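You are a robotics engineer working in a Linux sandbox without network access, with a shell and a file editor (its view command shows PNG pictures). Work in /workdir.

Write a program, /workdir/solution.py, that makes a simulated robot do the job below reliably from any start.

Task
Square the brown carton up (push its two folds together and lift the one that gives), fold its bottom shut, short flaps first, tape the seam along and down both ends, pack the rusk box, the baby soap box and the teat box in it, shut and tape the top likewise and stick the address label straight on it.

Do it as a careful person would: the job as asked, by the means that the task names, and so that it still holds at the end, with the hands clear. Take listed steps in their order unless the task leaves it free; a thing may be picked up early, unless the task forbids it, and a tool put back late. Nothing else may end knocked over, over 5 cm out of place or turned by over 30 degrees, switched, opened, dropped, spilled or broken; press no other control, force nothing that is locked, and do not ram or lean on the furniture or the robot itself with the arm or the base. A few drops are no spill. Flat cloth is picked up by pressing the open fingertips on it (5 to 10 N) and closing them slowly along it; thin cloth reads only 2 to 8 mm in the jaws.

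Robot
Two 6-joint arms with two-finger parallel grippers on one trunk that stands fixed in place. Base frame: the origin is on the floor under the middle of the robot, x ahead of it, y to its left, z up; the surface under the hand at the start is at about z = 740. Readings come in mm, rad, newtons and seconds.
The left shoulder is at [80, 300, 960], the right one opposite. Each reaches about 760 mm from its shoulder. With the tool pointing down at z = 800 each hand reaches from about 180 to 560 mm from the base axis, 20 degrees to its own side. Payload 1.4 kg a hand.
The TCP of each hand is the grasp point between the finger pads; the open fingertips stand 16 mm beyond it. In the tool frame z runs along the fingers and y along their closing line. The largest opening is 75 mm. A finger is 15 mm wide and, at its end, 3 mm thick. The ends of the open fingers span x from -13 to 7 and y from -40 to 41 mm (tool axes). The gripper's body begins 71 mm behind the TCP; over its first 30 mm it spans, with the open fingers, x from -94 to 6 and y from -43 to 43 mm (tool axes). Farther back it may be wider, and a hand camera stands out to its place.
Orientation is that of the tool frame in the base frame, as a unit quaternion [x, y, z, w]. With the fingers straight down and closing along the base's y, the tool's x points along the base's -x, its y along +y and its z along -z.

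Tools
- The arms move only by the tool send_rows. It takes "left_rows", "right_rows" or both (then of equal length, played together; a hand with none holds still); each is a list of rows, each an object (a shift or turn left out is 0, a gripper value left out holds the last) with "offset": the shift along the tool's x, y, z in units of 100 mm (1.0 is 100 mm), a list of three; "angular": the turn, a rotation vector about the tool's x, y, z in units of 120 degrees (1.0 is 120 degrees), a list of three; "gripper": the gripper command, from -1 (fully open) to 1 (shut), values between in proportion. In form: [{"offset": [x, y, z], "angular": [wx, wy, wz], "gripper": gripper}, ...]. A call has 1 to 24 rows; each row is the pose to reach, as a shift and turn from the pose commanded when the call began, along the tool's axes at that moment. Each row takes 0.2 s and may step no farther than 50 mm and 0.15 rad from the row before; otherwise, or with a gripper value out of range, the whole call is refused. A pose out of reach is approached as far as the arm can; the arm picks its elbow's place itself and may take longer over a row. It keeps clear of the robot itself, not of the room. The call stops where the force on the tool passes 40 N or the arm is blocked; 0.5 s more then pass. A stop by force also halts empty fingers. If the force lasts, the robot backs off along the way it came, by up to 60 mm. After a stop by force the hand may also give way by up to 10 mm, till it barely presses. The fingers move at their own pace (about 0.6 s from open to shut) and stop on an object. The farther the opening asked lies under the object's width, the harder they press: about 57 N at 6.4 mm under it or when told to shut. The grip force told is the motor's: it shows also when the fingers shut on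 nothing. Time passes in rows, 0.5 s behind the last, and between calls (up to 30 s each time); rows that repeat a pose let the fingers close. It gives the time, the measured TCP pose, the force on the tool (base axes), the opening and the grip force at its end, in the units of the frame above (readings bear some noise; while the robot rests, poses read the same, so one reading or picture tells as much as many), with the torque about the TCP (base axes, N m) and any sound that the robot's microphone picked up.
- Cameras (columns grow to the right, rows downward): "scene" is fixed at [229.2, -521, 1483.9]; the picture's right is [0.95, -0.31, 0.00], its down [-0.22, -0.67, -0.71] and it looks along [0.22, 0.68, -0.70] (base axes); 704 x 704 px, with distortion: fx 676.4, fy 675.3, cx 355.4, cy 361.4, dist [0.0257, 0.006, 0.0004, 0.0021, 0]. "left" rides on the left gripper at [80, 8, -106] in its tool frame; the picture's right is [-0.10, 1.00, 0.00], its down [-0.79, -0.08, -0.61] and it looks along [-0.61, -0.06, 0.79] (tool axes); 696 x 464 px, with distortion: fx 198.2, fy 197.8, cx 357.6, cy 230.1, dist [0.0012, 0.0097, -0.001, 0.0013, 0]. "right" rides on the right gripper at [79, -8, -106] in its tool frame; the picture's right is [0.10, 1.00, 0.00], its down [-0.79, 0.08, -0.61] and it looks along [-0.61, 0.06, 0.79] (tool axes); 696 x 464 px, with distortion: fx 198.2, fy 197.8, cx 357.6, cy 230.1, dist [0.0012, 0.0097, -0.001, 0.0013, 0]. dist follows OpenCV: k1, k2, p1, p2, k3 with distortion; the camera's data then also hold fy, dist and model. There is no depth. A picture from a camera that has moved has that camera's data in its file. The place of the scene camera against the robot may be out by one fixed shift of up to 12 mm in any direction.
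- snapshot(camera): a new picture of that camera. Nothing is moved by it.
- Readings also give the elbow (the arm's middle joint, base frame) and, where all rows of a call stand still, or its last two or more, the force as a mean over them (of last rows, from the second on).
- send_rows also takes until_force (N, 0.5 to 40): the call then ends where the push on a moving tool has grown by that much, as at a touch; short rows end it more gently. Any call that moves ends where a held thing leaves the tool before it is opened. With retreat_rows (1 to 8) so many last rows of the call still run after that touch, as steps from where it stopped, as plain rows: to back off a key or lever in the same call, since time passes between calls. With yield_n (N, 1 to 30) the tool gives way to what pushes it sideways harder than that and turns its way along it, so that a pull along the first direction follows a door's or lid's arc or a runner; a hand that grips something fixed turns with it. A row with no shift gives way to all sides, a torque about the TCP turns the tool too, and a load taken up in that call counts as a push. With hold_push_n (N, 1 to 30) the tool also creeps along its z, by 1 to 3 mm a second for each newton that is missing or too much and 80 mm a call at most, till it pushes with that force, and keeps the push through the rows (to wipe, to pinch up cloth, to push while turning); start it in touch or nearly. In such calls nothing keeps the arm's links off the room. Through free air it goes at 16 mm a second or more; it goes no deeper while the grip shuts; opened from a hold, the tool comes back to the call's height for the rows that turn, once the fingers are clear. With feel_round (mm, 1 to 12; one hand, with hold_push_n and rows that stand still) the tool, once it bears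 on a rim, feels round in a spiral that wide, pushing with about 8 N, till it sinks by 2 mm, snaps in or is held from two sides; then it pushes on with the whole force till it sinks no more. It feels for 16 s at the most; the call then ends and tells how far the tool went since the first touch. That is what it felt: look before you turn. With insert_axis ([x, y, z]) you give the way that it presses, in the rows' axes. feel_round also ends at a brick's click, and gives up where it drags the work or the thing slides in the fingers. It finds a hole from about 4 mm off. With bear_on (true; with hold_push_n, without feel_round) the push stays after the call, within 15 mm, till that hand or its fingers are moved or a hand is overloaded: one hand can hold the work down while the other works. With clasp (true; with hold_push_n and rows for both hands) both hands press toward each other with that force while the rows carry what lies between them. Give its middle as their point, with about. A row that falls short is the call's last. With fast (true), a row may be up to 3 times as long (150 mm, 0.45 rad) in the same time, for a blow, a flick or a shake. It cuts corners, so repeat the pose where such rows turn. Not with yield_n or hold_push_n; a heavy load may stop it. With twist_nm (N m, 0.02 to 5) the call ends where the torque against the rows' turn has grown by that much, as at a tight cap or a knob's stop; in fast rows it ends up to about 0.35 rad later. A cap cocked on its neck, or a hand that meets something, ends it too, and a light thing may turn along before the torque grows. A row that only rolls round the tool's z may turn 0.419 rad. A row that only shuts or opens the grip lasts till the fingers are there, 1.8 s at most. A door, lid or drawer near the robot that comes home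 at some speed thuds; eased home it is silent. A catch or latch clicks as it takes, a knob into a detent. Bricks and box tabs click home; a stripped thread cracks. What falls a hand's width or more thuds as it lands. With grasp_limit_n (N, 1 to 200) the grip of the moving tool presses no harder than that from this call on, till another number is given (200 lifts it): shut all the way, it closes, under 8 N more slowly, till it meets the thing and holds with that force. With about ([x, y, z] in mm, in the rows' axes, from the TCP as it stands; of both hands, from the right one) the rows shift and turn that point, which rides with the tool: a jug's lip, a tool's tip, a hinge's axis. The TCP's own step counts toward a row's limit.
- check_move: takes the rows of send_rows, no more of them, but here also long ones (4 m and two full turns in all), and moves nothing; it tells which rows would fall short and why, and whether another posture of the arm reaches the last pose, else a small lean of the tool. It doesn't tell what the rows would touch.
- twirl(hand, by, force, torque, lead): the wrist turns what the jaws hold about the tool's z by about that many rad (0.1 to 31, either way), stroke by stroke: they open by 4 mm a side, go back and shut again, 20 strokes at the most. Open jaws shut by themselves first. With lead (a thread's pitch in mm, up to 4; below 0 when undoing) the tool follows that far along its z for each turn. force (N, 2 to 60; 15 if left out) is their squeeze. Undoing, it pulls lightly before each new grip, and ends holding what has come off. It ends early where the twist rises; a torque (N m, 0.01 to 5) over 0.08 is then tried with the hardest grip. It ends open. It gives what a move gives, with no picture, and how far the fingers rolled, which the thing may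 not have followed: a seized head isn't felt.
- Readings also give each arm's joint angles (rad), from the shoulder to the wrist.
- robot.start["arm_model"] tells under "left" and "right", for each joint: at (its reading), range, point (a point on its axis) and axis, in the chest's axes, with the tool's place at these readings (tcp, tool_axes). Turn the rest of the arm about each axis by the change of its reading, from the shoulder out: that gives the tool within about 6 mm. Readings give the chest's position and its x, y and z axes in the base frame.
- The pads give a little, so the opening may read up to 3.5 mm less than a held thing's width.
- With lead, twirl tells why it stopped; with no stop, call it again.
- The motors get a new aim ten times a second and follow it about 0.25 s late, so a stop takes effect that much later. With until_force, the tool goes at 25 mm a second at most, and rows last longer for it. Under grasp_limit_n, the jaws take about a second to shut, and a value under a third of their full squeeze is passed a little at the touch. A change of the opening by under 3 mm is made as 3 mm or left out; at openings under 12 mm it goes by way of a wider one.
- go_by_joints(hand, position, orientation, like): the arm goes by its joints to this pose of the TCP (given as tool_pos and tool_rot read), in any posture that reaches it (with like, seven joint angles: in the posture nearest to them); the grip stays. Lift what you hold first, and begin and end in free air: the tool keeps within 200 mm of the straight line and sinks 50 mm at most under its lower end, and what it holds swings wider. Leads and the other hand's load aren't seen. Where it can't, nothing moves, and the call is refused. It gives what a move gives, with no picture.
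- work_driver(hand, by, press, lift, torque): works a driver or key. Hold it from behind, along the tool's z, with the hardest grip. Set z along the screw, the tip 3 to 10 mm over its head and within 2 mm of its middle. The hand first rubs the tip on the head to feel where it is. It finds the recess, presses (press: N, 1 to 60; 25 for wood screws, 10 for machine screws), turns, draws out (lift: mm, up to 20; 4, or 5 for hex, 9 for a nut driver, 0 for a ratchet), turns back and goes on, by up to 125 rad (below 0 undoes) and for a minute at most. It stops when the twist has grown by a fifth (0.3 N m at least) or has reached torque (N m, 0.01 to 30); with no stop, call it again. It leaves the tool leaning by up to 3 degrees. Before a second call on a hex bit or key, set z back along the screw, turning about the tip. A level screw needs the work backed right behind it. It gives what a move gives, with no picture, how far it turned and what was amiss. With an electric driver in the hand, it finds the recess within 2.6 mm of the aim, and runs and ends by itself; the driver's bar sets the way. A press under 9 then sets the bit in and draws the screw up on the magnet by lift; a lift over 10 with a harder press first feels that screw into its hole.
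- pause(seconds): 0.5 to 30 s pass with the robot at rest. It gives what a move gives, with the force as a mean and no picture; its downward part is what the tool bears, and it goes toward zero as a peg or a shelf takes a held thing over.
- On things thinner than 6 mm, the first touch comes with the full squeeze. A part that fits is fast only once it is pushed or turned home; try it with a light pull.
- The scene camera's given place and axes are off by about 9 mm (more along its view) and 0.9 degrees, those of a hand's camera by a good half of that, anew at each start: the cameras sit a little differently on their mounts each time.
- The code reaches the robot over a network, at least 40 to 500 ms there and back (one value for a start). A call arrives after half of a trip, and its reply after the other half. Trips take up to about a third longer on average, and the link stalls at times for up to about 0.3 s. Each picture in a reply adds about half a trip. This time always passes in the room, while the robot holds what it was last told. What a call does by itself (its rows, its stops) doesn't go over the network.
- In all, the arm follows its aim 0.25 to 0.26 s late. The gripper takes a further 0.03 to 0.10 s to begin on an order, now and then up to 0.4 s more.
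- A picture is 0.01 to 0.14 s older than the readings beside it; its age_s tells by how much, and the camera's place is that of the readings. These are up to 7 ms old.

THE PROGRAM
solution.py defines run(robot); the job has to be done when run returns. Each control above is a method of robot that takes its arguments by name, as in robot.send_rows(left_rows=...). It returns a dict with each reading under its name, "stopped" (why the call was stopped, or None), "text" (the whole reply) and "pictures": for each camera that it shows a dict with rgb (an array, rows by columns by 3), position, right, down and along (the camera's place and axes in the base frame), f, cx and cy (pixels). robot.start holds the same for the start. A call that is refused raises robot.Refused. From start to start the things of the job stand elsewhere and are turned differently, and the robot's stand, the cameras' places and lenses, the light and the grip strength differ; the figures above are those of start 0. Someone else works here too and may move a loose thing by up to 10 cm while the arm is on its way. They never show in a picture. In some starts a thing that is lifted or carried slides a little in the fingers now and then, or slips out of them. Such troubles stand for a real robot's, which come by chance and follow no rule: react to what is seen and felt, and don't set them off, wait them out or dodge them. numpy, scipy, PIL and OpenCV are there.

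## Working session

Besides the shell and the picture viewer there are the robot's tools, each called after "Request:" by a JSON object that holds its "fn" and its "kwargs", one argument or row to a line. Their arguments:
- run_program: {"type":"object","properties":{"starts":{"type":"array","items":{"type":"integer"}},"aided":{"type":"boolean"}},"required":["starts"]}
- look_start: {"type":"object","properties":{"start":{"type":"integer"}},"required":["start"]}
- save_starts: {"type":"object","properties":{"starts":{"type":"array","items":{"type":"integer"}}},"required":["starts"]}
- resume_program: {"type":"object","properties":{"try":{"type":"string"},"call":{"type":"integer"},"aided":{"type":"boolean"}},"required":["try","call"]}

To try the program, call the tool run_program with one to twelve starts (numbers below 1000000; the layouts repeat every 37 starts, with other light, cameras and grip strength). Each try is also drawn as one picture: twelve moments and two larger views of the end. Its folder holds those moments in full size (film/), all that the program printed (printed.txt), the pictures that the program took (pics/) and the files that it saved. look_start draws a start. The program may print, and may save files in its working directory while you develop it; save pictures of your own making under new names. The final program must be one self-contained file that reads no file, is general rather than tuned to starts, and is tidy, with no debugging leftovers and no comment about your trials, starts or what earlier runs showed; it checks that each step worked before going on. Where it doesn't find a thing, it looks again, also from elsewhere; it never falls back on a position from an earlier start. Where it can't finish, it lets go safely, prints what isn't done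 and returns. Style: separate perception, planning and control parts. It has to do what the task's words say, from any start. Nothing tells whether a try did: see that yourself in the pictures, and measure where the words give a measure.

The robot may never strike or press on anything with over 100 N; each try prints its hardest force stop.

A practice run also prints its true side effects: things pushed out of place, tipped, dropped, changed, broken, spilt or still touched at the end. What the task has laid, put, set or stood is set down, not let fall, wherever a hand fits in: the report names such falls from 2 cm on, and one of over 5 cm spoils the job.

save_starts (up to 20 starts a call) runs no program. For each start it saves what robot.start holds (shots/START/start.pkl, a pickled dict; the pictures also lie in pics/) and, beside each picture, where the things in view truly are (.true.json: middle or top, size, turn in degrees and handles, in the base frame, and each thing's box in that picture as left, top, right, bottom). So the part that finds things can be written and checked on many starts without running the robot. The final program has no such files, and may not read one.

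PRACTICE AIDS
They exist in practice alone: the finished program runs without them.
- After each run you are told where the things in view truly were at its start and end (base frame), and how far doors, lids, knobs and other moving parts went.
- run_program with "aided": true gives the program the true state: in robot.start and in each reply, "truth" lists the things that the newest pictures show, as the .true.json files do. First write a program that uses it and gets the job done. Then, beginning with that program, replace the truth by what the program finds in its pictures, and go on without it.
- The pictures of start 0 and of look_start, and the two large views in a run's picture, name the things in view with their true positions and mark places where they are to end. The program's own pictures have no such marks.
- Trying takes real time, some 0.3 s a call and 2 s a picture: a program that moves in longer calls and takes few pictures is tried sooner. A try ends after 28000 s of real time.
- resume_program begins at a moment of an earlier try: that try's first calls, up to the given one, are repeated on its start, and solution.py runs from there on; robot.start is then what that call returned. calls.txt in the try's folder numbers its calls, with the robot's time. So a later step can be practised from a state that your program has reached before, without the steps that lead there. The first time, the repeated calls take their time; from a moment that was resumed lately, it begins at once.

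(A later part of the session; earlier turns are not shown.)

Request:
{"fn": "run_program", "kwargs": {
  "starts": [312877,657120,904513,228946,573301,846019,119754,735682,460238,997105]
}}

```text
start 312877: the program ran to its end; ended at 878 s after 495 calls; force stops 0; side effects: none; picture: runs/153_start312877/film.png
truly, at the start (base frame, mm): brown carton middle [486.0, 5.0, 742.0], turned -90.0 degrees; rusk box middle [393.0, 224.0, 760.0], turned -94.0 degrees; brown carton inside top [441.0, 5.0, 818.0], turned -90.0 degrees; baby soap box middle [494.0, 225.0, 756.0], turned -89.0 degrees; teat box middle [442.0, 340.0, 760.0], turned -170.0 degrees; address label middle [620.0, 240.0, 815.0], turned -90.0 degrees; brown carton front bottom flap middle [397.0, 5.0, 742.0], turned to 0.0 degrees (shut 90.0, open 0.0); brown carton left bottom flap middle [401.0, 40.0, 748.0], turned to 0.0 degrees (shut 90.0, open 0.0); brown carton back bottom flap middle [397.0, -145.0, 751.0], turned to 0.0 degrees (shut 90.0, open 0.0); brown carton right bottom flap middle [401.0, -180.0, 744.0], turned to -0.0 degrees (shut 90.0, open 0.0); brown carton left wall middle [486.0, 40.0, 748.0], turned to 2.0 degrees (shut 90.0, open 0.0); brown carton back wall middle [486.0, -145.0, 751.0], turned to 178.0 degrees (shut 90.0, open 0.0); brown carton right wall middle [486.0, -180.0, 744.0], turned to 2.0 degrees (shut 90.0, open 0.0); brown carton left top flap middle [571.0, 40.0, 748.0], turned to 0.0 degrees (shut 90.0, open 0.0); brown carton front top flap middle [575.0, 5.0, 742.0], turned to 0.0 degrees (shut 90.0, open 0.0); brown carton back top flap middle [575.0, -145.0, 751.0], turned to 0.0 degrees (shut 90.0, open 0.0)
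truly, at the end (base frame, mm): brown carton middle [413.0, -126.0, 792.0], turned 132.0 degrees; address label middle [448.0, -93.0, 846.0], turned -138.0 degrees; blue tape gun middle [534.0, -414.0, 769.0], turned 11.0 degrees; brown carton front top flap middle [442.0, -101.0, 843.0], turned to 90.3 degrees (shut 90.0, open 0.0); brown carton left top flap middle [519.0, -129.0, 839.0], turned to 89.9 degrees (shut 90.0, open 0.0); brown carton left wall middle [545.0, -157.0, 792.0], turned to 89.3 degrees (shut 90.0, open 0.0); brown carton front bottom flap middle [442.0, -101.0, 742.0], turned to 90.0 degrees (shut 90.0, open 0.0); brown carton back top flap middle [498.0, -48.0, 843.0], turned to 90.2 degrees (shut 90.0, open 0.0); brown carton right wall middle [394.0, 9.0, 792.0], turned to 89.3 degrees (shut 90.0, open 0.0); brown carton right top flap middle [420.0, -20.0, 839.0], turned to 89.9 degrees (shut 90.0, open 0.0); label feeder middle [646.0, 240.0, 777.0], turned -90.0 degrees; brown carton back wall middle [526.0, -22.0, 792.0], turned to 90.7 degrees (shut 90.0, open 0.0)
truly, parts that move: brown carton front bottom flap turns from 90 (shut) to 0 (open) degrees: 0 at the start, -0.9 to 90.3 on the way, 90 at the end; brown carton left bottom flap turns from 90 (shut) to 0 (open) degrees: 0 at the start, -9.2 to 159.5 on the way, 89.7 at the end; brown carton back bottom flap turns from 90 (shut) to 0 (open) degrees: 0 at the start, -1.4 to 90.3 on the way, 90 at the end; brown carton right bottom flap turns from 90 (shut) to 0 (open) degrees: -0 at the start, -0 to 90.4 on the way, 89.7 at the end; brown carton left wall turns from 90 (shut) to 0 (open) degrees: 2 at the start, 2 to 135 on the way, 89.3 at the end; brown carton back wall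 turns from 90 (shut) to 0 (open) degrees: 178 at the start, 45 to 178 on the way, 90.7 at the end; brown carton right wall turns from 90 (shut) to 0 (open) degrees: 2 at the start, 2 to 135 on the way, 89.3 at the end; brown carton left top flap turns from 90 (shut) to 0 (open) degrees: 0 at the start, -1 to 91.1 on the way, 89.9 at the end
The carton is packed, taped and labelled.

start 657120: the program ran to its end; ended at 606 s after 296 calls; force stops 0; side effects: none; picture: runs/153_start657120/film.png
truly, at the start (base frame, mm): brown carton middle [386.0, 55.0, 742.0], turned -90.0 degrees; rusk box middle [296.0, 270.0, 760.0], turned -90.0 degrees; brown carton inside top [341.0, 55.0, 818.0], turned -90.0 degrees; baby soap box middle [392.0, 275.0, 756.0], turned -84.0 degrees; teat box middle [370.0, 444.0, 760.0], turned -2.0 degrees; address label middle [520.0, 290.0, 815.0], turned -90.0 degrees; brown carton left bottom flap middle [301.0, 90.0, 748.0], turned to 0.0 degrees (shut 90.0, open 0.0); brown carton front bottom flap middle [297.0, 55.0, 742.0], turned to 0.0 degrees (shut 90.0, open 0.0); brown carton left wall middle [386.0, 90.0, 748.0], turned to 2.0 degrees (shut 90.0, open 0.0); brown carton back bottom flap middle [297.0, -95.0, 751.0], turned to 0.0 degrees (shut 90.0, open 0.0); brown carton back wall middle [386.0, -95.0, 751.0], turned to 178.0 degrees (shut 90.0, open 0.0); brown carton right bottom flap middle [301.0, -130.0, 744.0], turned to -0.0 degrees (shut 90.0, open 0.0); brown carton left top flap middle [471.0, 90.0, 748.0], turned to 0.0 degrees (shut 90.0, open 0.0); brown carton front top flap middle [475.0, 55.0, 742.0], turned to 0.0 degrees (shut 90.0, open 0.0); brown carton right wall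 middle [386.0, -130.0, 744.0], turned to 2.0 degrees (shut 90.0, open 0.0); label feeder middle [546.0, 290.0, 777.0], turned -90.0 degrees
truly, at the end (base frame, mm): brown carton middle [333.0, -108.0, 866.0], turned -56.0 degrees; rusk box middle [296.0, 270.0, 760.0], turned -90.0 degrees; brown carton inside top [396.0, -65.0, 911.0], turned -56.0 degrees; baby soap box middle [392.0, 275.0, 756.0], turned -84.0 degrees; teat box middle [370.0, 444.0, 760.0], turned -2.0 degrees; address label middle [520.0, 290.0, 815.0], turned -90.0 degrees; blue tape gun middle [397.0, -449.0, 769.0], turned -95.0 degrees; brown carton right wall middle [461.0, -160.0, 866.0], turned to 87.6 degrees (shut 90.0, open 0.0); brown carton right bottom flap middle [441.0, -127.0, 913.0], turned to 90.0 degrees (shut 90.0, open 0.0); brown carton right top flap middle [461.0, -160.0, 782.0], turned to 0.0 degrees (shut 90.0, open 0.0); label feeder middle [546.0, 290.0, 777.0], turned -90.0 degrees; brown carton front bottom flap middle [365.0, -86.0, 917.0], turned to 90.3 degrees (shut 90.0, open 0.0); brown carton front top flap middle [334.0, -107.0, 778.0], turned to 1.0 degrees (shut 90.0, open 0.0); brown carton left wall middle [336.0, 25.0, 866.0], turned to 87.6 degrees (shut 90.0, open 0.0); brown carton back bottom flap middle [432.0, -48.0, 917.0], turned to 90.3 degrees (shut 90.0, open 0.0); brown carton left bottom flap middle [356.0, -7.0, 913.0], turned to 90.0 degrees (shut 90.0, open 0.0)
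truly, parts that move: brown carton left bottom flap turns from 90 (shut) to 0 (open) degrees: 0 at the start, -8.7 to 160.7 on the way, 90 at the end; brown carton front bottom flap turns from 90 (shut) to 0 (open) degrees: 0 at the start, 0 to 90.3 on the way, 90.3 at the end; brown carton left wall turns from 90 (shut) to 0 (open) degrees: 2 at the start, 2 to 135 on the way, 87.6 at the end; brown carton back bottom flap turns from 90 (shut) to 0 (open) degrees: 0 at the start, -1.3 to 90.3 on the way, 90.3 at the end; brown carton back wall turns from 90 (shut) to 0 (open) degrees: 178 at the start, 45 to 178 on the way, 92.4 at the end; brown carton right bottom flap turns from 90 (shut) to 0 (open) degrees: -0 at the start, -0 to 93.2 on the way, 90 at the end; brown carton left top flap turns from 90 (shut) to 0 (open) degrees: 0 at the start, 0 to 0 on the way, -0 at the end; brown carton front top flap turns from 90 (shut) to 0 (open) degrees: 0 at the start, -0.5 to 2.5 on the way, 1 at the end
Trying to turn the carton over: right hand out of reach, approached as far as the arm can: row 1 (row 1: the arm would meet the robot's body; short by 5.0 mm and 0.0 rad
Trying to turn the carton over: right hand out of reach, approached as far as the arm can: row 24 (row 24: the arm would meet the robot's body; short by 6.0 mm and 0.017 rad
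Trying to turn the carton over: right hand out of reach, approached as far as the arm can: row 20 (row 20: the arm would meet the robot's body; short by 4.0 mm and 0.017 rad
Trying to turn the carton over: right hand out of reach, approached as far as the arm can: row 22 (row 22: the arm would meet the robot's body; short by 15.0 mm and 0.07 rad
Not done: turn the carton over, pack the rusk box, pack the baby soap box, pack the teat box, fold the top, tape the top, take the label, stick the label on, put the tape gun back

start 904513: the program ran to its end; ended at 942 s after 499 calls; force stops 0; side effects: none; picture: runs/153_start904513/film.png
truly, at the start (base frame, mm): brown carton middle [486.0, -45.0, 742.0], turned -90.0 degrees; rusk box middle [396.0, 170.0, 760.0], turned -90.0 degrees; brown carton inside top [441.0, -45.0, 818.0], turned -90.0 degrees; baby soap box middle [491.0, 170.0, 756.0], turned -90.0 degrees; teat box middle [442.0, 297.0, 760.0], turned -95.0 degrees; address label middle [620.0, 190.0, 815.0], turned -90.0 degrees; brown carton front bottom flap middle [397.0, -45.0, 742.0], turned to 0.0 degrees (shut 90.0, open 0.0); brown carton left bottom flap middle [401.0, -10.0, 748.0], turned to 0.0 degrees (shut 90.0, open 0.0); brown carton back bottom flap middle [397.0, -195.0, 751.0], turned to 0.0 degrees (shut 90.0, open 0.0); brown carton left wall middle [486.0, -10.0, 748.0], turned to 2.0 degrees (shut 90.0, open 0.0); brown carton right bottom flap middle [401.0, -230.0, 744.0], turned to -0.0 degrees (shut 90.0, open 0.0); brown carton back wall middle [486.0, -195.0, 751.0], turned to 178.0 degrees (shut 90.0, open 0.0); brown carton right wall middle [486.0, -230.0, 744.0], turned to 2.0 degrees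 (shut 90.0, open 0.0); brown carton left top flap middle [571.0, -10.0, 748.0], turned to 0.0 degrees (shut 90.0, open 0.0); brown carton front top flap middle [575.0, -45.0, 742.0], turned to 0.0 degrees (shut 90.0, open 0.0); label feeder middle [646.0, 190.0, 777.0], turned -90.0 degrees
truly, at the end (base frame, mm): brown carton middle [417.0, -128.0, 792.0], turned 133.0 degrees; address label middle [449.0, -91.0, 845.0], turned -137.0 degrees; blue tape gun middle [532.0, -475.0, 769.0], turned -1.0 degrees; brown carton front top flap middle [445.0, -102.0, 843.0], turned to 90.3 degrees (shut 90.0, open 0.0); brown carton left top flap middle [522.0, -129.0, 839.0], turned to 89.9 degrees (shut 90.0, open 0.0); brown carton left wall middle [548.0, -157.0, 792.0], turned to 89.0 degrees (shut 90.0, open 0.0); brown carton front bottom flap middle [445.0, -102.0, 742.0], turned to 90.0 degrees (shut 90.0, open 0.0); brown carton back top flap middle [500.0, -48.0, 843.0], turned to 90.2 degrees (shut 90.0, open 0.0); brown carton right wall middle [397.0, 8.0, 792.0], turned to 89.0 degrees (shut 90.0, open 0.0); brown carton right top flap middle [423.0, -20.0, 839.0], turned to 90.0 degrees (shut 90.0, open 0.0); label feeder middle [646.0, 190.0, 777.0], turned -90.0 degrees; brown carton back wall middle [528.0, -22.0, 792.0], turned to 91.0 degrees (shut 90.0, open 0.0)
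truly, parts that move: brown carton front bottom flap turns from 90 (shut) to 0 (open) degrees: 0 at the start, -2 to 90.3 on the way, 90 at the end; brown carton left bottom flap turns from 90 (shut) to 0 (open) degrees: 0 at the start, -9.5 to 160 on the way, 89.7 at the end; brown carton back bottom flap turns from 90 (shut) to 0 (open) degrees: 0 at the start, -1.4 to 90.3 on the way, 90 at the end; brown carton left wall turns from 90 (shut) to 0 (open) degrees: 2 at the start, 2 to 135 on the way, 89 at the end; brown carton right bottom flap turns from 90 (shut) to 0 (open) degrees: -0 at the start, -1.2 to 91.1 on the way, 89.7 at the end; brown carton back wall turns from 90 (shut) to 0 (open) degrees: 178 at the start, 45 to 178 on the way, 91 at the end; brown carton right wall turns from 90 (shut) to 0 (open) degrees: 2 at the start, 2 to 135 on the way, 89 at the end; brown carton left top flap turns from 90 (shut) to 0 (open) degrees: 0 at the start, -1.5 to 91.4 on the way, 89.9 at the end
The carton is packed, taped and labelled.

start 228946: the program ran to its end; ended at 970 s after 504 calls; force stops 0; side effects: none; picture: runs/153_start228946/film.png
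truly, at the start (base frame, mm): brown carton middle [486.0, -45.0, 742.0], turned -90.0 degrees; rusk box middle [382.0, 170.0, 760.0], turned -90.0 degrees; brown carton inside top [441.0, -45.0, 818.0], turned -90.0 degrees; baby soap box middle [491.0, 179.0, 756.0], turned -90.0 degrees; teat box middle [446.0, 339.0, 760.0], turned -96.0 degrees; address label middle [620.0, 190.0, 815.0], turned -90.0 degrees; cooktop dial middle [70.0, 609.0, 887.0], turned to 210.0 degrees (shut 210.0, open 0.0); brown carton front bottom flap middle [397.0, -45.0, 742.0], turned to 0.0 degrees (shut 90.0, open 0.0); brown carton left bottom flap middle [401.0, -10.0, 748.0], turned to 0.0 degrees (shut 90.0, open 0.0); brown carton back bottom flap middle [397.0, -195.0, 751.0], turned to 0.0 degrees (shut 90.0, open 0.0); brown carton right bottom flap middle [401.0, -230.0, 744.0], turned to -0.0 degrees (shut 90.0, open 0.0); brown carton left wall middle [486.0, -10.0, 748.0], turned to 2.0 degrees (shut 90.0, open 0.0); brown carton back wall middle [486.0, -195.0, 751.0], turned to 178.0 degrees (shut 90.0, open 0.0); brown carton right wall middle [486.0, -230.0, 744.0], turned to 2.0 degrees (shut 90.0, open 0.0); brown carton left top flap middle [571.0, -10.0, 748.0], turned to 0.0 degrees (shut 90.0, open 0.0); brown carton front top flap middle [575.0, -45.0, 742.0], turned to 0.0 degrees (shut 90.0, open 0.0)
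truly, at the end (base frame, mm): brown carton middle [413.0, -128.0, 792.0], turned 132.0 degrees; address label middle [450.0, -92.0, 846.0], turned -137.0 degrees; blue tape gun middle [500.0, -456.0, 769.0], turned -4.0 degrees; brown carton front top flap middle [441.0, -103.0, 843.0], turned to 90.3 degrees (shut 90.0, open 0.0); brown carton left top flap middle [519.0, -131.0, 839.0], turned to 89.9 degrees (shut 90.0, open 0.0); brown carton left wall middle [545.0, -159.0, 792.0], turned to 89.6 degrees (shut 90.0, open 0.0); brown carton front bottom flap middle [441.0, -103.0, 742.0], turned to 90.0 degrees (shut 90.0, open 0.0); brown carton back top flap middle [498.0, -50.0, 843.0], turned to 90.2 degrees (shut 90.0, open 0.0); brown carton right wall middle [394.0, 6.0, 792.0], turned to 89.6 degrees (shut 90.0, open 0.0); brown carton right top flap middle [420.0, -22.0, 839.0], turned to 90.0 degrees (shut 90.0, open 0.0); cooktop dial middle [70.0, 609.0, 887.0], turned to 210.0 degrees (shut 210.0, open 0.0); label feeder middle [646.0, 190.0, 777.0], turned -90.0 degrees; brown carton back wall middle [526.0, -24.0, 792.0], turned to 90.4 degrees (shut 90.0, open 0.0)
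truly, parts that move: cooktop dial turns from 210 (shut) to 0 (open) degrees: 210 at the start, 210 to 210 on the way, 210 at the end; brown carton front bottom flap turns from 90 (shut) to 0 (open) degrees: 0 at the start, -0.9 to 90.3 on the way, 90 at the end; brown carton left bottom flap turns from 90 (shut) to 0 (open) degrees: 0 at the start, -9.2 to 158.9 on the way, 89.7 at the end; brown carton back bottom flap turns from 90 (shut) to 0 (open) degrees: 0 at the start, -1.4 to 90.3 on the way, 90 at the end; brown carton right bottom flap turns from 90 (shut) to 0 (open) degrees: -0 at the start, -1.3 to 92.8 on the way, 89.7 at the end; brown carton left wall turns from 90 (shut) to 0 (open) degrees: 2 at the start, 2 to 135 on the way, 89.6 at the end; brown carton back wall turns from 90 (shut) to 0 (open) degrees: 178 at the start, 45 to 178 on the way, 90.4 at the end; brown carton right wall turns from 90 (shut) to 0 (open) degrees: 2 at the start, 2 to 135 on the way, 89.6 at the end
Trying to fetch the tape gun: stopped in row 4 (right hand): the held thing left the tool; the commanded pose is now the measured one
The carton is packed, taped and labelled.

start 573301: the program ran to its end; ended at 898 s after 495 calls; force stops 0; side effects: none; picture: runs/153_start573301/film.png
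truly, at the start (base frame, mm): brown carton middle [486.0, -45.0, 742.0], turned -90.0 degrees; rusk box middle [382.0, 170.0, 760.0], turned -89.0 degrees; brown carton inside top [441.0, -45.0, 818.0], turned -90.0 degrees; baby soap box middle [492.0, 172.0, 756.0], turned -91.0 degrees; teat box middle [471.0, 360.0, 760.0], turned -108.0 degrees; address label middle [620.0, 190.0, 815.0], turned -90.0 degrees; brown carton left bottom flap middle [401.0, -10.0, 748.0], turned to 0.0 degrees (shut 90.0, open 0.0); brown carton front bottom flap middle [397.0, -45.0, 742.0], turned to 0.0 degrees (shut 90.0, open 0.0); brown carton back bottom flap middle [397.0, -195.0, 751.0], turned to 0.0 degrees (shut 90.0, open 0.0); brown carton right bottom flap middle [401.0, -230.0, 744.0], turned to -0.0 degrees (shut 90.0, open 0.0); brown carton left wall middle [486.0, -10.0, 748.0], turned to 2.0 degrees (shut 90.0, open 0.0); brown carton back wall middle [486.0, -195.0, 751.0], turned to 178.0 degrees (shut 90.0, open 0.0); brown carton right wall middle [486.0, -230.0, 744.0], turned to 2.0 degrees (shut 90.0, open 0.0); label feeder middle [646.0, 190.0, 777.0], turned -90.0 degrees; brown carton left top flap middle [571.0, -10.0, 748.0], turned to 0.0 degrees (shut 90.0, open 0.0); brown carton front top flap middle [575.0, -45.0, 742.0], turned to 0.0 degrees (shut 90.0, open 0.0)
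truly, at the end (base frame, mm): brown carton middle [417.0, -127.0, 792.0], turned 132.0 degrees; address label middle [450.0, -100.0, 845.0], turned -139.0 degrees; blue tape gun middle [502.0, -461.0, 769.0], turned 10.0 degrees; brown carton front top flap middle [446.0, -101.0, 843.0], turned to 90.3 degrees (shut 90.0, open 0.0); brown carton left top flap middle [522.0, -130.0, 839.0], turned to 89.9 degrees (shut 90.0, open 0.0); brown carton left wall middle [548.0, -158.0, 792.0], turned to 88.9 degrees (shut 90.0, open 0.0); brown carton front bottom flap middle [446.0, -101.0, 742.0], turned to 90.0 degrees (shut 90.0, open 0.0); brown carton back top flap middle [501.0, -48.0, 843.0], turned to 90.2 degrees (shut 90.0, open 0.0); brown carton right top flap middle [425.0, -19.0, 839.0], turned to 90.0 degrees (shut 90.0, open 0.0); brown carton right wall middle [399.0, 9.0, 792.0], turned to 88.9 degrees (shut 90.0, open 0.0); label feeder middle [646.0, 190.0, 777.0], turned -90.0 degrees; brown carton back wall middle [530.0, -22.0, 792.0], turned to 91.1 degrees (shut 90.0, open 0.0)
truly, parts that move: brown carton left bottom flap turns from 90 (shut) to 0 (open) degrees: 0 at the start, -9 to 160.7 on the way, 89.7 at the end; brown carton front bottom flap turns from 90 (shut) to 0 (open) degrees: 0 at the start, -1.7 to 90.3 on the way, 90 at the end; brown carton back bottom flap turns from 90 (shut) to 0 (open) degrees: 0 at the start, -1.4 to 90.3 on the way, 90 at the end; brown carton right bottom flap turns from 90 (shut) to 0 (open) degrees: -0 at the start, -0 to 94.7 on the way, 89.7 at the end; brown carton left wall turns from 90 (shut) to 0 (open) degrees: 2 at the start, 2 to 135 on the way, 88.9 at the end; brown carton back wall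 turns from 90 (shut) to 0 (open) degrees: 178 at the start, 45 to 178 on the way, 91.1 at the end; brown carton right wall turns from 90 (shut) to 0 (open) degrees: 2 at the start, 2 to 135 on the way, 88.9 at the end; brown carton left top flap turns from 90 (shut) to 0 (open) degrees: 0 at the start, -1 to 92.3 on the way, 89.9 at the end
The carton is packed, taped and labelled.

start 846019: the program ran to its end; ended at 987 s after 498 calls; force stops 0; side effects: none; picture: runs/153_start846019/film.png
truly, at the start (base frame, mm): brown carton middle [386.0, -45.0, 742.0], turned -90.0 degrees; rusk box middle [296.0, 170.0, 760.0], turned -90.0 degrees; brown carton inside top [341.0, -45.0, 818.0], turned -90.0 degrees; baby soap box middle [391.0, 170.0, 756.0], turned -90.0 degrees; teat box middle [365.0, 344.0, 760.0], turned -52.0 degrees; address label middle [520.0, 190.0, 815.0], turned -90.0 degrees; brown carton left bottom flap middle [301.0, -10.0, 748.0], turned to 0.0 degrees (shut 90.0, open 0.0); brown carton front bottom flap middle [297.0, -45.0, 742.0], turned to 0.0 degrees (shut 90.0, open 0.0); brown carton left wall middle [386.0, -10.0, 748.0], turned to 2.0 degrees (shut 90.0, open 0.0); brown carton back bottom flap middle [297.0, -195.0, 751.0], turned to 0.0 degrees (shut 90.0, open 0.0); brown carton back wall middle [386.0, -195.0, 751.0], turned to 178.0 degrees (shut 90.0, open 0.0); brown carton right bottom flap middle [301.0, -230.0, 744.0], turned to -0.0 degrees (shut 90.0, open 0.0); brown carton left top flap middle [471.0, -10.0, 748.0], turned to 0.0 degrees (shut 90.0, open 0.0); brown carton front top flap middle [475.0, -45.0, 742.0], turned to 0.0 degrees (shut 90.0, open 0.0); brown carton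 right wall middle [386.0, -230.0, 744.0], turned to 2.0 degrees (shut 90.0, open 0.0); brown carton back top flap middle [475.0, -195.0, 751.0], turned to 0.0 degrees (shut 90.0, open 0.0)
truly, at the end (base frame, mm): brown carton middle [410.0, -125.0, 792.0], turned 132.0 degrees; address label middle [441.0, -92.0, 846.0], turned -139.0 degrees; blue tape gun middle [429.0, -485.0, 769.0], turned 3.0 degrees; brown carton left top flap middle [516.0, -129.0, 839.0], turned to 89.9 degrees (shut 90.0, open 0.0); brown carton front top flap middle [439.0, -100.0, 843.0], turned to 90.3 degrees (shut 90.0, open 0.0); brown carton left wall middle [541.0, -157.0, 792.0], turned to 89.0 degrees (shut 90.0, open 0.0); label feeder middle [546.0, 190.0, 777.0], turned -90.0 degrees; brown carton front bottom flap middle [439.0, -100.0, 742.0], turned to 90.0 degrees (shut 90.0, open 0.0); brown carton back top flap middle [495.0, -47.0, 843.0], turned to 90.2 degrees (shut 90.0, open 0.0); brown carton right wall middle [393.0, 11.0, 792.0], turned to 89.0 degrees (shut 90.0, open 0.0); brown carton right top flap middle [419.0, -18.0, 839.0], turned to 90.0 degrees (shut 90.0, open 0.0); brown carton back wall middle [524.0, -21.0, 792.0], turned to 91.0 degrees (shut 90.0, open 0.0); carton leaflet middle [740.0, -163.0, 873.0], turned -90.0 degrees
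truly, parts that move: brown carton left bottom flap turns from 90 (shut) to 0 (open) degrees: 0 at the start, -8.7 to 159.8 on the way, 89.7 at the end; brown carton front bottom flap turns from 90 (shut) to 0 (open) degrees: 0 at the start, -1.8 to 90.3 on the way, 90 at the end; brown carton left wall turns from 90 (shut) to 0 (open) degrees: 2 at the start, 2 to 135 on the way, 89 at the end; brown carton back bottom flap turns from 90 (shut) to 0 (open) degrees: 0 at the start, -1.4 to 90.3 on the way, 90 at the end; brown carton back wall turns from 90 (shut) to 0 (open) degrees: 178 at the start, 45 to 178 on the way, 91 at the end; brown carton right bottom flap turns from 90 (shut) to 0 (open) degrees: -0 at the start, -0 to 93.2 on the way, 89.7 at the end; brown carton left top flap turns from 90 (shut) to 0 (open) degrees: 0 at the start, -0.2 to 94.6 on the way, 89.9 at the end; brown carton front top flap turns from 90 (shut) to 0 (open) degrees: 0 at the start, -2.7 to 90.3 on the way, 90.3 at the end
The carton is packed, taped and labelled.

start 119754: the program ran to its end; ended at 969 s after 499 calls; force stops 0; side effects: none; picture: runs/153_start119754/film.png
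truly, at the start (base frame, mm): brown carton middle [486.0, -45.0, 742.0], turned -90.0 degrees; rusk box middle [387.0, 178.0, 760.0], turned -95.0 degrees; brown carton inside top [441.0, -45.0, 818.0], turned -90.0 degrees; baby soap box middle [491.0, 170.0, 756.0], turned -90.0 degrees; teat box middle [495.0, 356.0, 760.0], turned -76.0 degrees; address label middle [620.0, 190.0, 815.0], turned -90.0 degrees; brown carton front bottom flap middle [397.0, -45.0, 742.0], turned to 0.0 degrees (shut 90.0, open 0.0); brown carton left bottom flap middle [401.0, -10.0, 748.0], turned to 0.0 degrees (shut 90.0, open 0.0); brown carton back bottom flap middle [397.0, -195.0, 751.0], turned to 0.0 degrees (shut 90.0, open 0.0); brown carton right bottom flap middle [401.0, -230.0, 744.0], turned to -0.0 degrees (shut 90.0, open 0.0); brown carton left wall middle [486.0, -10.0, 748.0], turned to 2.0 degrees (shut 90.0, open 0.0); brown carton back wall middle [486.0, -195.0, 751.0], turned to 178.0 degrees (shut 90.0, open 0.0); brown carton right wall middle [486.0, -230.0, 744.0], turned to 2.0 degrees (shut 90.0, open 0.0); label feeder middle [646.0, 190.0, 777.0], turned -90.0 degrees; brown carton left top flap middle [571.0, -10.0, 748.0], turned to 0.0 degrees (shut 90.0, open 0.0); brown carton front top flap middle [575.0, -45.0, 742.0], turned to 0.0 degrees (shut 90.0, open 0.0)
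truly, at the end (base frame, mm): brown carton middle [419.0, -130.0, 792.0], turned 131.0 degrees; address label middle [451.0, -96.0, 845.0], turned -138.0 degrees; blue tape gun middle [551.0, -474.0, 769.0], turned -1.0 degrees; brown carton front top flap middle [447.0, -104.0, 843.0], turned to 90.3 degrees (shut 90.0, open 0.0); brown carton left top flap middle [524.0, -134.0, 839.0], turned to 89.9 degrees (shut 90.0, open 0.0); brown carton left wall middle [550.0, -162.0, 792.0], turned to 89.3 degrees (shut 90.0, open 0.0); brown carton front bottom flap middle [447.0, -104.0, 742.0], turned to 90.0 degrees (shut 90.0, open 0.0); brown carton back top flap middle [504.0, -52.0, 843.0], turned to 90.2 degrees (shut 90.0, open 0.0); brown carton right wall middle [402.0, 6.0, 792.0], turned to 89.3 degrees (shut 90.0, open 0.0); brown carton right top flap middle [427.0, -23.0, 839.0], turned to 90.0 degrees (shut 90.0, open 0.0); label feeder middle [646.0, 190.0, 777.0], turned -90.0 degrees; brown carton back wall middle [533.0, -27.0, 792.0], turned to 90.7 degrees (shut 90.0, open 0.0)
truly, parts that move: brown carton front bottom flap turns from 90 (shut) to 0 (open) degrees: 0 at the start, -1.4 to 90.3 on the way, 90 at the end; brown carton left bottom flap turns from 90 (shut) to 0 (open) degrees: 0 at the start, -9.5 to 159 on the way, 89.7 at the end; brown carton back bottom flap turns from 90 (shut) to 0 (open) degrees: 0 at the start, -1.4 to 90.3 on the way, 90 at the end; brown carton right bottom flap turns from 90 (shut) to 0 (open) degrees: -0 at the start, -0 to 92.6 on the way, 89.7 at the end; brown carton left wall turns from 90 (shut) to 0 (open) degrees: 2 at the start, 2 to 135 on the way, 89.3 at the end; brown carton back wall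 turns from 90 (shut) to 0 (open) degrees: 178 at the start, 45 to 178 on the way, 90.7 at the end; brown carton right wall turns from 90 (shut) to 0 (open) degrees: 2 at the start, 2 to 135 on the way, 89.3 at the end; brown carton left top flap turns from 90 (shut) to 0 (open) degrees: 0 at the start, -1.2 to 93.3 on the way, 89.9 at the end
The carton is packed, taped and labelled.

start 735682: the program ran to its end; ended at 955 s after 507 calls; force stops 0; side effects: none; picture: runs/153_start735682/film.png
truly, at the start (base frame, mm): brown carton middle [486.0, -45.0, 742.0], turned -90.0 degrees; rusk box middle [396.0, 170.0, 760.0], turned -90.0 degrees; brown carton inside top [441.0, -45.0, 818.0], turned -90.0 degrees; baby soap box middle [491.0, 170.0, 756.0], turned -90.0 degrees; teat box middle [442.0, 297.0, 760.0], turned -95.0 degrees; address label middle [620.0, 190.0, 815.0], turned -90.0 degrees; brown carton front bottom flap middle [397.0, -45.0, 742.0], turned to 0.0 degrees (shut 90.0, open 0.0); brown carton left bottom flap middle [401.0, -10.0, 748.0], turned to 0.0 degrees (shut 90.0, open 0.0); brown carton back bottom flap middle [397.0, -195.0, 751.0], turned to 0.0 degrees (shut 90.0, open 0.0); brown carton right bottom flap middle [401.0, -230.0, 744.0], turned to -0.0 degrees (shut 90.0, open 0.0); brown carton left wall middle [486.0, -10.0, 748.0], turned to 2.0 degrees (shut 90.0, open 0.0); brown carton back wall middle [486.0, -195.0, 751.0], turned to 178.0 degrees (shut 90.0, open 0.0); brown carton right wall middle [486.0, -230.0, 744.0], turned to 2.0 degrees (shut 90.0, open 0.0); brown carton left top flap middle [571.0, -10.0, 748.0], turned to 0.0 degrees (shut 90.0, open 0.0); brown carton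 front top flap middle [575.0, -45.0, 742.0], turned to 0.0 degrees (shut 90.0, open 0.0); brown carton back top flap middle [575.0, -195.0, 751.0], turned to 0.0 degrees (shut 90.0, open 0.0)
truly, at the end (base frame, mm): brown carton middle [413.0, -129.0, 792.0], turned 132.0 degrees; address label middle [447.0, -94.0, 845.0], turned -138.0 degrees; blue tape gun middle [532.0, -477.0, 769.0], turned -1.0 degrees; brown carton front top flap middle [442.0, -103.0, 843.0], turned to 90.2 degrees (shut 90.0, open 0.0); brown carton left top flap middle [519.0, -132.0, 839.0], turned to 89.9 degrees (shut 90.0, open 0.0); brown carton left wall middle [545.0, -160.0, 792.0], turned to 89.2 degrees (shut 90.0, open 0.0); brown carton back top flap middle [498.0, -50.0, 843.0], turned to 90.2 degrees (shut 90.0, open 0.0); brown carton right wall middle [395.0, 7.0, 792.0], turned to 89.2 degrees (shut 90.0, open 0.0); brown carton right top flap middle [421.0, -22.0, 839.0], turned to 89.9 degrees (shut 90.0, open 0.0); label feeder middle [646.0, 190.0, 777.0], turned -90.0 degrees; brown carton back wall middle [527.0, -25.0, 792.0], turned to 90.8 degrees (shut 90.0, open 0.0)
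truly, parts that move: brown carton front bottom flap turns from 90 (shut) to 0 (open) degrees: 0 at the start, -1.2 to 90.3 on the way, 90 at the end; brown carton left bottom flap turns from 90 (shut) to 0 (open) degrees: 0 at the start, -9.1 to 159.3 on the way, 89.7 at the end; brown carton back bottom flap turns from 90 (shut) to 0 (open) degrees: 0 at the start, -1.9 to 90.3 on the way, 90 at the end; brown carton right bottom flap turns from 90 (shut) to 0 (open) degrees: -0 at the start, -0.1 to 90 on the way, 89.7 at the end; brown carton left wall turns from 90 (shut) to 0 (open) degrees: 2 at the start, 2 to 135 on the way, 89.2 at the end; brown carton back wall turns from 90 (shut) to 0 (open) degrees: 178 at the start, 45 to 178 on the way, 90.8 at the end; brown carton right wall turns from 90 (shut) to 0 (open) degrees: 2 at the start, 2 to 135 on the way, 89.2 at the end; brown carton left top flap turns from 90 (shut) to 0 (open) degrees: 0 at the start, -0.9 to 92.4 on the way, 89.9 at the end
Trying to pack the rusk box: the rusk box has been moved to where the fingers have no room
The carton is packed, taped and labelled.

start 460238: the program ran to its end; ended at 1158 s after 522 calls; force stops 0; side effects: none; picture: runs/153_start460238/film.png
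truly, at the start (base frame, mm): brown carton middle [486.0, -45.0, 742.0], turned -90.0 degrees; rusk box middle [396.0, 170.0, 760.0], turned -90.0 degrees; brown carton inside top [441.0, -45.0, 818.0], turned -90.0 degrees; baby soap box middle [497.0, 170.0, 756.0], turned -88.0 degrees; teat box middle [448.0, 301.0, 760.0], turned -85.0 degrees; address label middle [620.0, 190.0, 815.0], turned -90.0 degrees; brown carton left bottom flap middle [401.0, -10.0, 748.0], turned to 0.0 degrees (shut 90.0, open 0.0); brown carton front bottom flap middle [397.0, -45.0, 742.0], turned to 0.0 degrees (shut 90.0, open 0.0); brown carton back bottom flap middle [397.0, -195.0, 751.0], turned to 0.0 degrees (shut 90.0, open 0.0); brown carton left wall middle [486.0, -10.0, 748.0], turned to 2.0 degrees (shut 90.0, open 0.0); brown carton right bottom flap middle [401.0, -230.0, 744.0], turned to -0.0 degrees (shut 90.0, open 0.0); brown carton back wall middle [486.0, -195.0, 751.0], turned to 178.0 degrees (shut 90.0, open 0.0); label feeder middle [646.0, 190.0, 777.0], turned -90.0 degrees; brown carton right wall middle [486.0, -230.0, 744.0], turned to 2.0 degrees (shut 90.0, open 0.0); brown carton left top flap middle [571.0, -10.0, 748.0], turned to 0.0 degrees (shut 90.0, open 0.0); brown carton front top flap middle [575.0, -45.0, 742.0], turned to 0.0 degrees (shut 90.0, open 0.0)
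truly, at the end (base frame, mm): brown carton middle [412.0, -127.0, 792.0], turned 132.0 degrees; address label middle [445.0, -91.0, 846.0], turned -137.0 degrees; blue tape gun middle [544.0, -476.0, 769.0], turned 10.0 degrees; brown carton front top flap middle [441.0, -102.0, 843.0], turned to 90.3 degrees (shut 90.0, open 0.0); brown carton left top flap middle [516.0, -129.0, 839.0], turned to 89.9 degrees (shut 90.0, open 0.0); brown carton left wall middle [543.0, -157.0, 792.0], turned to 88.0 degrees (shut 90.0, open 0.0); brown carton front bottom flap middle [441.0, -102.0, 742.0], turned to 90.0 degrees (shut 90.0, open 0.0); brown carton back top flap middle [494.0, -46.0, 843.0], turned to 90.2 degrees (shut 90.0, open 0.0); brown carton right wall middle [392.0, 9.0, 792.0], turned to 88.0 degrees (shut 90.0, open 0.0); brown carton right top flap middle [419.0, -18.0, 839.0], turned to 90.0 degrees (shut 90.0, open 0.0); label feeder middle [646.0, 190.0, 777.0], turned -90.0 degrees; brown carton back wall middle [523.0, -20.0, 792.0], turned to 92.0 degrees (shut 90.0, open 0.0)
truly, parts that move: brown carton left bottom flap turns from 90 (shut) to 0 (open) degrees: 0 at the start, -9.1 to 160 on the way, 89.7 at the end; brown carton front bottom flap turns from 90 (shut) to 0 (open) degrees: 0 at the start, -0.3 to 90.3 on the way, 90 at the end; brown carton back bottom flap turns from 90 (shut) to 0 (open) degrees: 0 at the start, -2.1 to 90.3 on the way, 90 at the end; brown carton left wall turns from 90 (shut) to 0 (open) degrees: 2 at the start, 2 to 135 on the way, 88 at the end; brown carton right bottom flap turns from 90 (shut) to 0 (open) degrees: -0 at the start, -0 to 90 on the way, 89.7 at the end; brown carton back wall turns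 from 90 (shut) to 0 (open) degrees: 178 at the start, 45 to 178 on the way, 92 at the end; brown carton right wall turns from 90 (shut) to 0 (open) degrees: 2 at the start, 2 to 135 on the way, 88 at the end; brown carton left top flap turns from 90 (shut) to 0 (open) degrees: 0 at the start, -0.6 to 93.2 on the way, 89.9 at the end
Trying to turn the carton over: left hand out of reach, approached as far as the arm can: row 23 (row 23: the arm would meet the robot's body; short by 5.0 mm and 0.017 rad
The carton is packed, taped and labelled.

start 997105: the program ran to its end; ended at 956 s after 522 calls; force stops 0; side effects: none; picture: runs/153_start997105/film.png
truly, at the start (base frame, mm): brown carton middle [436.0, -45.0, 742.0], turned -90.0 degrees; rusk box middle [338.0, 173.0, 760.0], turned -96.0 degrees; brown carton inside top [391.0, -45.0, 818.0], turned -90.0 degrees; baby soap box middle [441.0, 170.0, 756.0], turned -90.0 degrees; teat box middle [430.0, 308.0, 760.0], turned -126.0 degrees; address label middle [570.0, 190.0, 815.0], turned -90.0 degrees; brown carton front bottom flap middle [347.0, -45.0, 742.0], turned to 0.0 degrees (shut 90.0, open 0.0); brown carton left bottom flap middle [351.0, -10.0, 748.0], turned to 0.0 degrees (shut 90.0, open 0.0); brown carton back bottom flap middle [347.0, -195.0, 751.0], turned to 0.0 degrees (shut 90.0, open 0.0); brown carton left wall middle [436.0, -10.0, 748.0], turned to 2.0 degrees (shut 90.0, open 0.0); brown carton right bottom flap middle [351.0, -230.0, 744.0], turned to -0.0 degrees (shut 90.0, open 0.0); brown carton back wall middle [436.0, -195.0, 751.0], turned to 178.0 degrees (shut 90.0, open 0.0); label feeder middle [596.0, 190.0, 777.0], turned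 -90.0 degrees; brown carton right wall middle [436.0, -230.0, 744.0], turned to 2.0 degrees (shut 90.0, open 0.0); brown carton left top flap middle [521.0, -10.0, 748.0], turned to 0.0 degrees (shut 90.0, open 0.0); brown carton front top flap middle [525.0, -45.0, 742.0], turned to 0.0 degrees (shut 90.0, open 0.0)
truly, at the end (base frame, mm): brown carton middle [412.0, -127.0, 792.0], turned 131.0 degrees; address label middle [447.0, -89.0, 845.0], turned -138.0 degrees; blue tape gun middle [477.0, -446.0, 769.0], turned 8.0 degrees; brown carton front top flap middle [441.0, -101.0, 843.0], turned to 90.3 degrees (shut 90.0, open 0.0); brown carton left top flap middle [516.0, -130.0, 839.0], turned to 89.9 degrees (shut 90.0, open 0.0); brown carton left wall middle [542.0, -158.0, 792.0], turned to 88.4 degrees (shut 90.0, open 0.0); brown carton front bottom flap middle [441.0, -101.0, 742.0], turned to 90.0 degrees (shut 90.0, open 0.0); label feeder middle [595.0, 190.0, 777.0], turned -90.0 degrees; brown carton back top flap middle [496.0, -47.0, 843.0], turned to 90.2 degrees (shut 90.0, open 0.0); brown carton right wall middle [394.0, 10.0, 792.0], turned to 88.4 degrees (shut 90.0, open 0.0); brown carton right top flap middle [420.0, -19.0, 839.0], turned to 90.0 degrees (shut 90.0, open 0.0); brown carton back wall middle [525.0, -22.0, 792.0], turned to 91.6 degrees (shut 90.0, open 0.0)
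truly, parts that move: brown carton front bottom flap turns from 90 (shut) to 0 (open) degrees: 0 at the start, -0.8 to 90.3 on the way, 90 at the end; brown carton left bottom flap turns from 90 (shut) to 0 (open) degrees: 0 at the start, -9.4 to 160.1 on the way, 89.7 at the end; brown carton back bottom flap turns from 90 (shut) to 0 (open) degrees: 0 at the start, -1.4 to 90.3 on the way, 90 at the end; brown carton left wall turns from 90 (shut) to 0 (open) degrees: 2 at the start, 2 to 135 on the way, 88.4 at the end; brown carton right bottom flap turns from 90 (shut) to 0 (open) degrees: -0 at the start, -0.4 to 91.3 on the way, 89.7 at the end; brown carton back wall turns from 90 (shut) to 0 (open) degrees: 178 at the start, 45 to 178 on the way, 91.6 at the end; brown carton right wall turns from 90 (shut) to 0 (open) degrees: 2 at the start, 2 to 135 on the way, 88.4 at the end; brown carton left top flap turns from 90 (shut) to 0 (open) degrees: 0 at the start, -0.6 to 93 on the way, 89.9 at the end
Trying to fetch the tape gun: stopped in row 4 (right hand): the held thing left the tool; the commanded pose is now the measured one
The carton is packed, taped and labelled.
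```

```bash
cd /workdir && python3 dev/keyviews.py $(ls runs | grep ^153_ | grep -v 657120) && cp m.png m153.png; cat runs/153_start657120/printed.txt | head -1; sed -n 212,262p runs/153_start657120/calls.txt | awk '{printf "%s:%s@%d ", $1, substr($4,1,2), $2}'; echo; sed -n 142,174p src/c_room.py; sed -n 146,165p src/b_arm.py; grep -n "def wall_touches" -A8 src/f_poses.py; grep -n '"stand"\|"trunk"\|"chest"' src/c_room.py
```

```text
Trying to turn the carton over: right hand out of reach, approached as far as the arm can: row 1 (row 1: the arm would meet the robot's body; short by 5.0 mm and 0.0 rad
212:se@418 213:se@418 214:se@419 215:se@420 216:se@421 217:se@423 218:sn@423 219:se@427 220:sn@428 221:se@431 222:se@437 223:se@438 224:sn@438 225:se@440 226:sn@441 227:se@443 228:se@447 229:sn@447 230:se@453 231:se@455 232:sn@455 233:se@456 234:se@457 235:se@459 236:go@459 237:se@465 238:se@466 239:go@467 240:se@467 241:se@472 242:sn@472 243:se@478 244:se@480 245:sn@480 246:se@483 247:sn@483 248:se@492 249:sn@492 250:se@495 251:sn@495 252:se@501 253:se@502 254:se@503 255:go@504 256:se@509 257:go@510 258:se@513 259:se@515 260:sn@515 261:se@521 262:se@522 
    def blocks(self, but=()):
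        blocks = {**self.things, **(self.carton.blocks() if self.carton and "carton" not in but else {})}
        return {name: b for name, b in blocks.items() if name not in but}


class Obstacles:
    """Tells for points how far they are from each of some blocks."""

    def __init__(self, blocks):
        frames = np.array([inv(T) for T, _ in blocks.values()], np.float32)
        self.axes = frames[:, :3, :3].reshape(-1, 3).T
        self.origins = frames[:, :3, 3].ravel()
        self.halves = np.array([half for _, half in blocks.values()], np.float32).ravel()

    def __call__(self, points):
        beyond = np.abs(points.astype(np.float32) @ self.axes + self.origins) - self.halves
        a, b, c = beyond[:, 0::3], beyond[:, 1::3], beyond[:, 2::3]
        inside = np.minimum(np.maximum(np.maximum(a, b), c), 0)
        return np.sqrt(np.maximum(a, 0) ** 2 + np.maximum(b, 0) ** 2 + np.maximum(c, 0) ** 2) + inside


class Clearance:
    """Distances of one arm, with what it holds, from each block and from the other arm."""

    def __init__(self, hand, tool_balls, blocks, other_arm):
        self.hand, self.tool_balls, self.obstacles, self.other_arm = hand, tool_balls, Obstacles(blocks), other_arm
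        self.names = [*blocks, "other arm"]
        self.wanted = np.array([22] * len(blocks) + [40])       # the distances to keep in free air

    def __call__(self, q):
        centres, radii = arm_balls(self.hand, q, self.tool_balls)
        flat = centres.reshape(-1, 3)
        to_arm = (cdist(flat, self.other_arm[0][0]) - self.other_arm[1]).min(1) - 10
def arm_balls(hand, q, tool_balls):
    """Centres (rows of q x balls x 3) and radii of the balls that cover a hand and its arm."""
    T, axes, points = chain(hand, np.atleast_2d(q))
    wrist_motor = points[:, None, 4] + 53 * SIDE[hand] * axes[:, None, 4]
    elbow_housing = 0.85 * points[:, None, 2] + 0.15 * points[:, None, 3]
    centres = [tool_balls[:, :3] @ T[:, :3, :3].transpose(0, 2, 1) + T[:, None, :3, 3], wrist_motor, elbow_housing]
    radii = [tool_balls[:, 3], [36, 85]]
    for joint, radius, parts in ((1, 45, np.linspace(0.4, 1, 5)), (2, 40, np.linspace(0.3, 1, 6)), (3, 40, np.linspace(0, 1, 3))):
        a, b = points[:, None, joint], points[:, None, joint + 1]
        centres.append(a + (b - a) * parts[:, None])
        radii.append(np.full(len(parts), radius))
    return np.concatenate(centres, 1), np.concatenate(radii)
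168:def wall_touches(C, normal):
169-    """Ways to touch a long wall abreast of the centre of mass, so that the carton does not swing; in the carton's frame."""
170-    point = app(C, BALANCE + normal * (HALF_WIDTH + CARD))
171-    return [inv(C) @ wall_touch(point, C[:3, :3] @ normal, lean, slant) for lean in range(-70, 71, 7) for slant in (36, 45, 54)]
172-
173-
174-def tumbled(spot, height, deg):
175-    """The upside-down carton over a spot, its middle at this height, rolled away from the robot by deg."""
176-    return shadow(spot) @ pose(Z * height, rot(Y, deg))
114:                       "stand": block(pose((45, 0, 820)), (246, 866, 80)),
```

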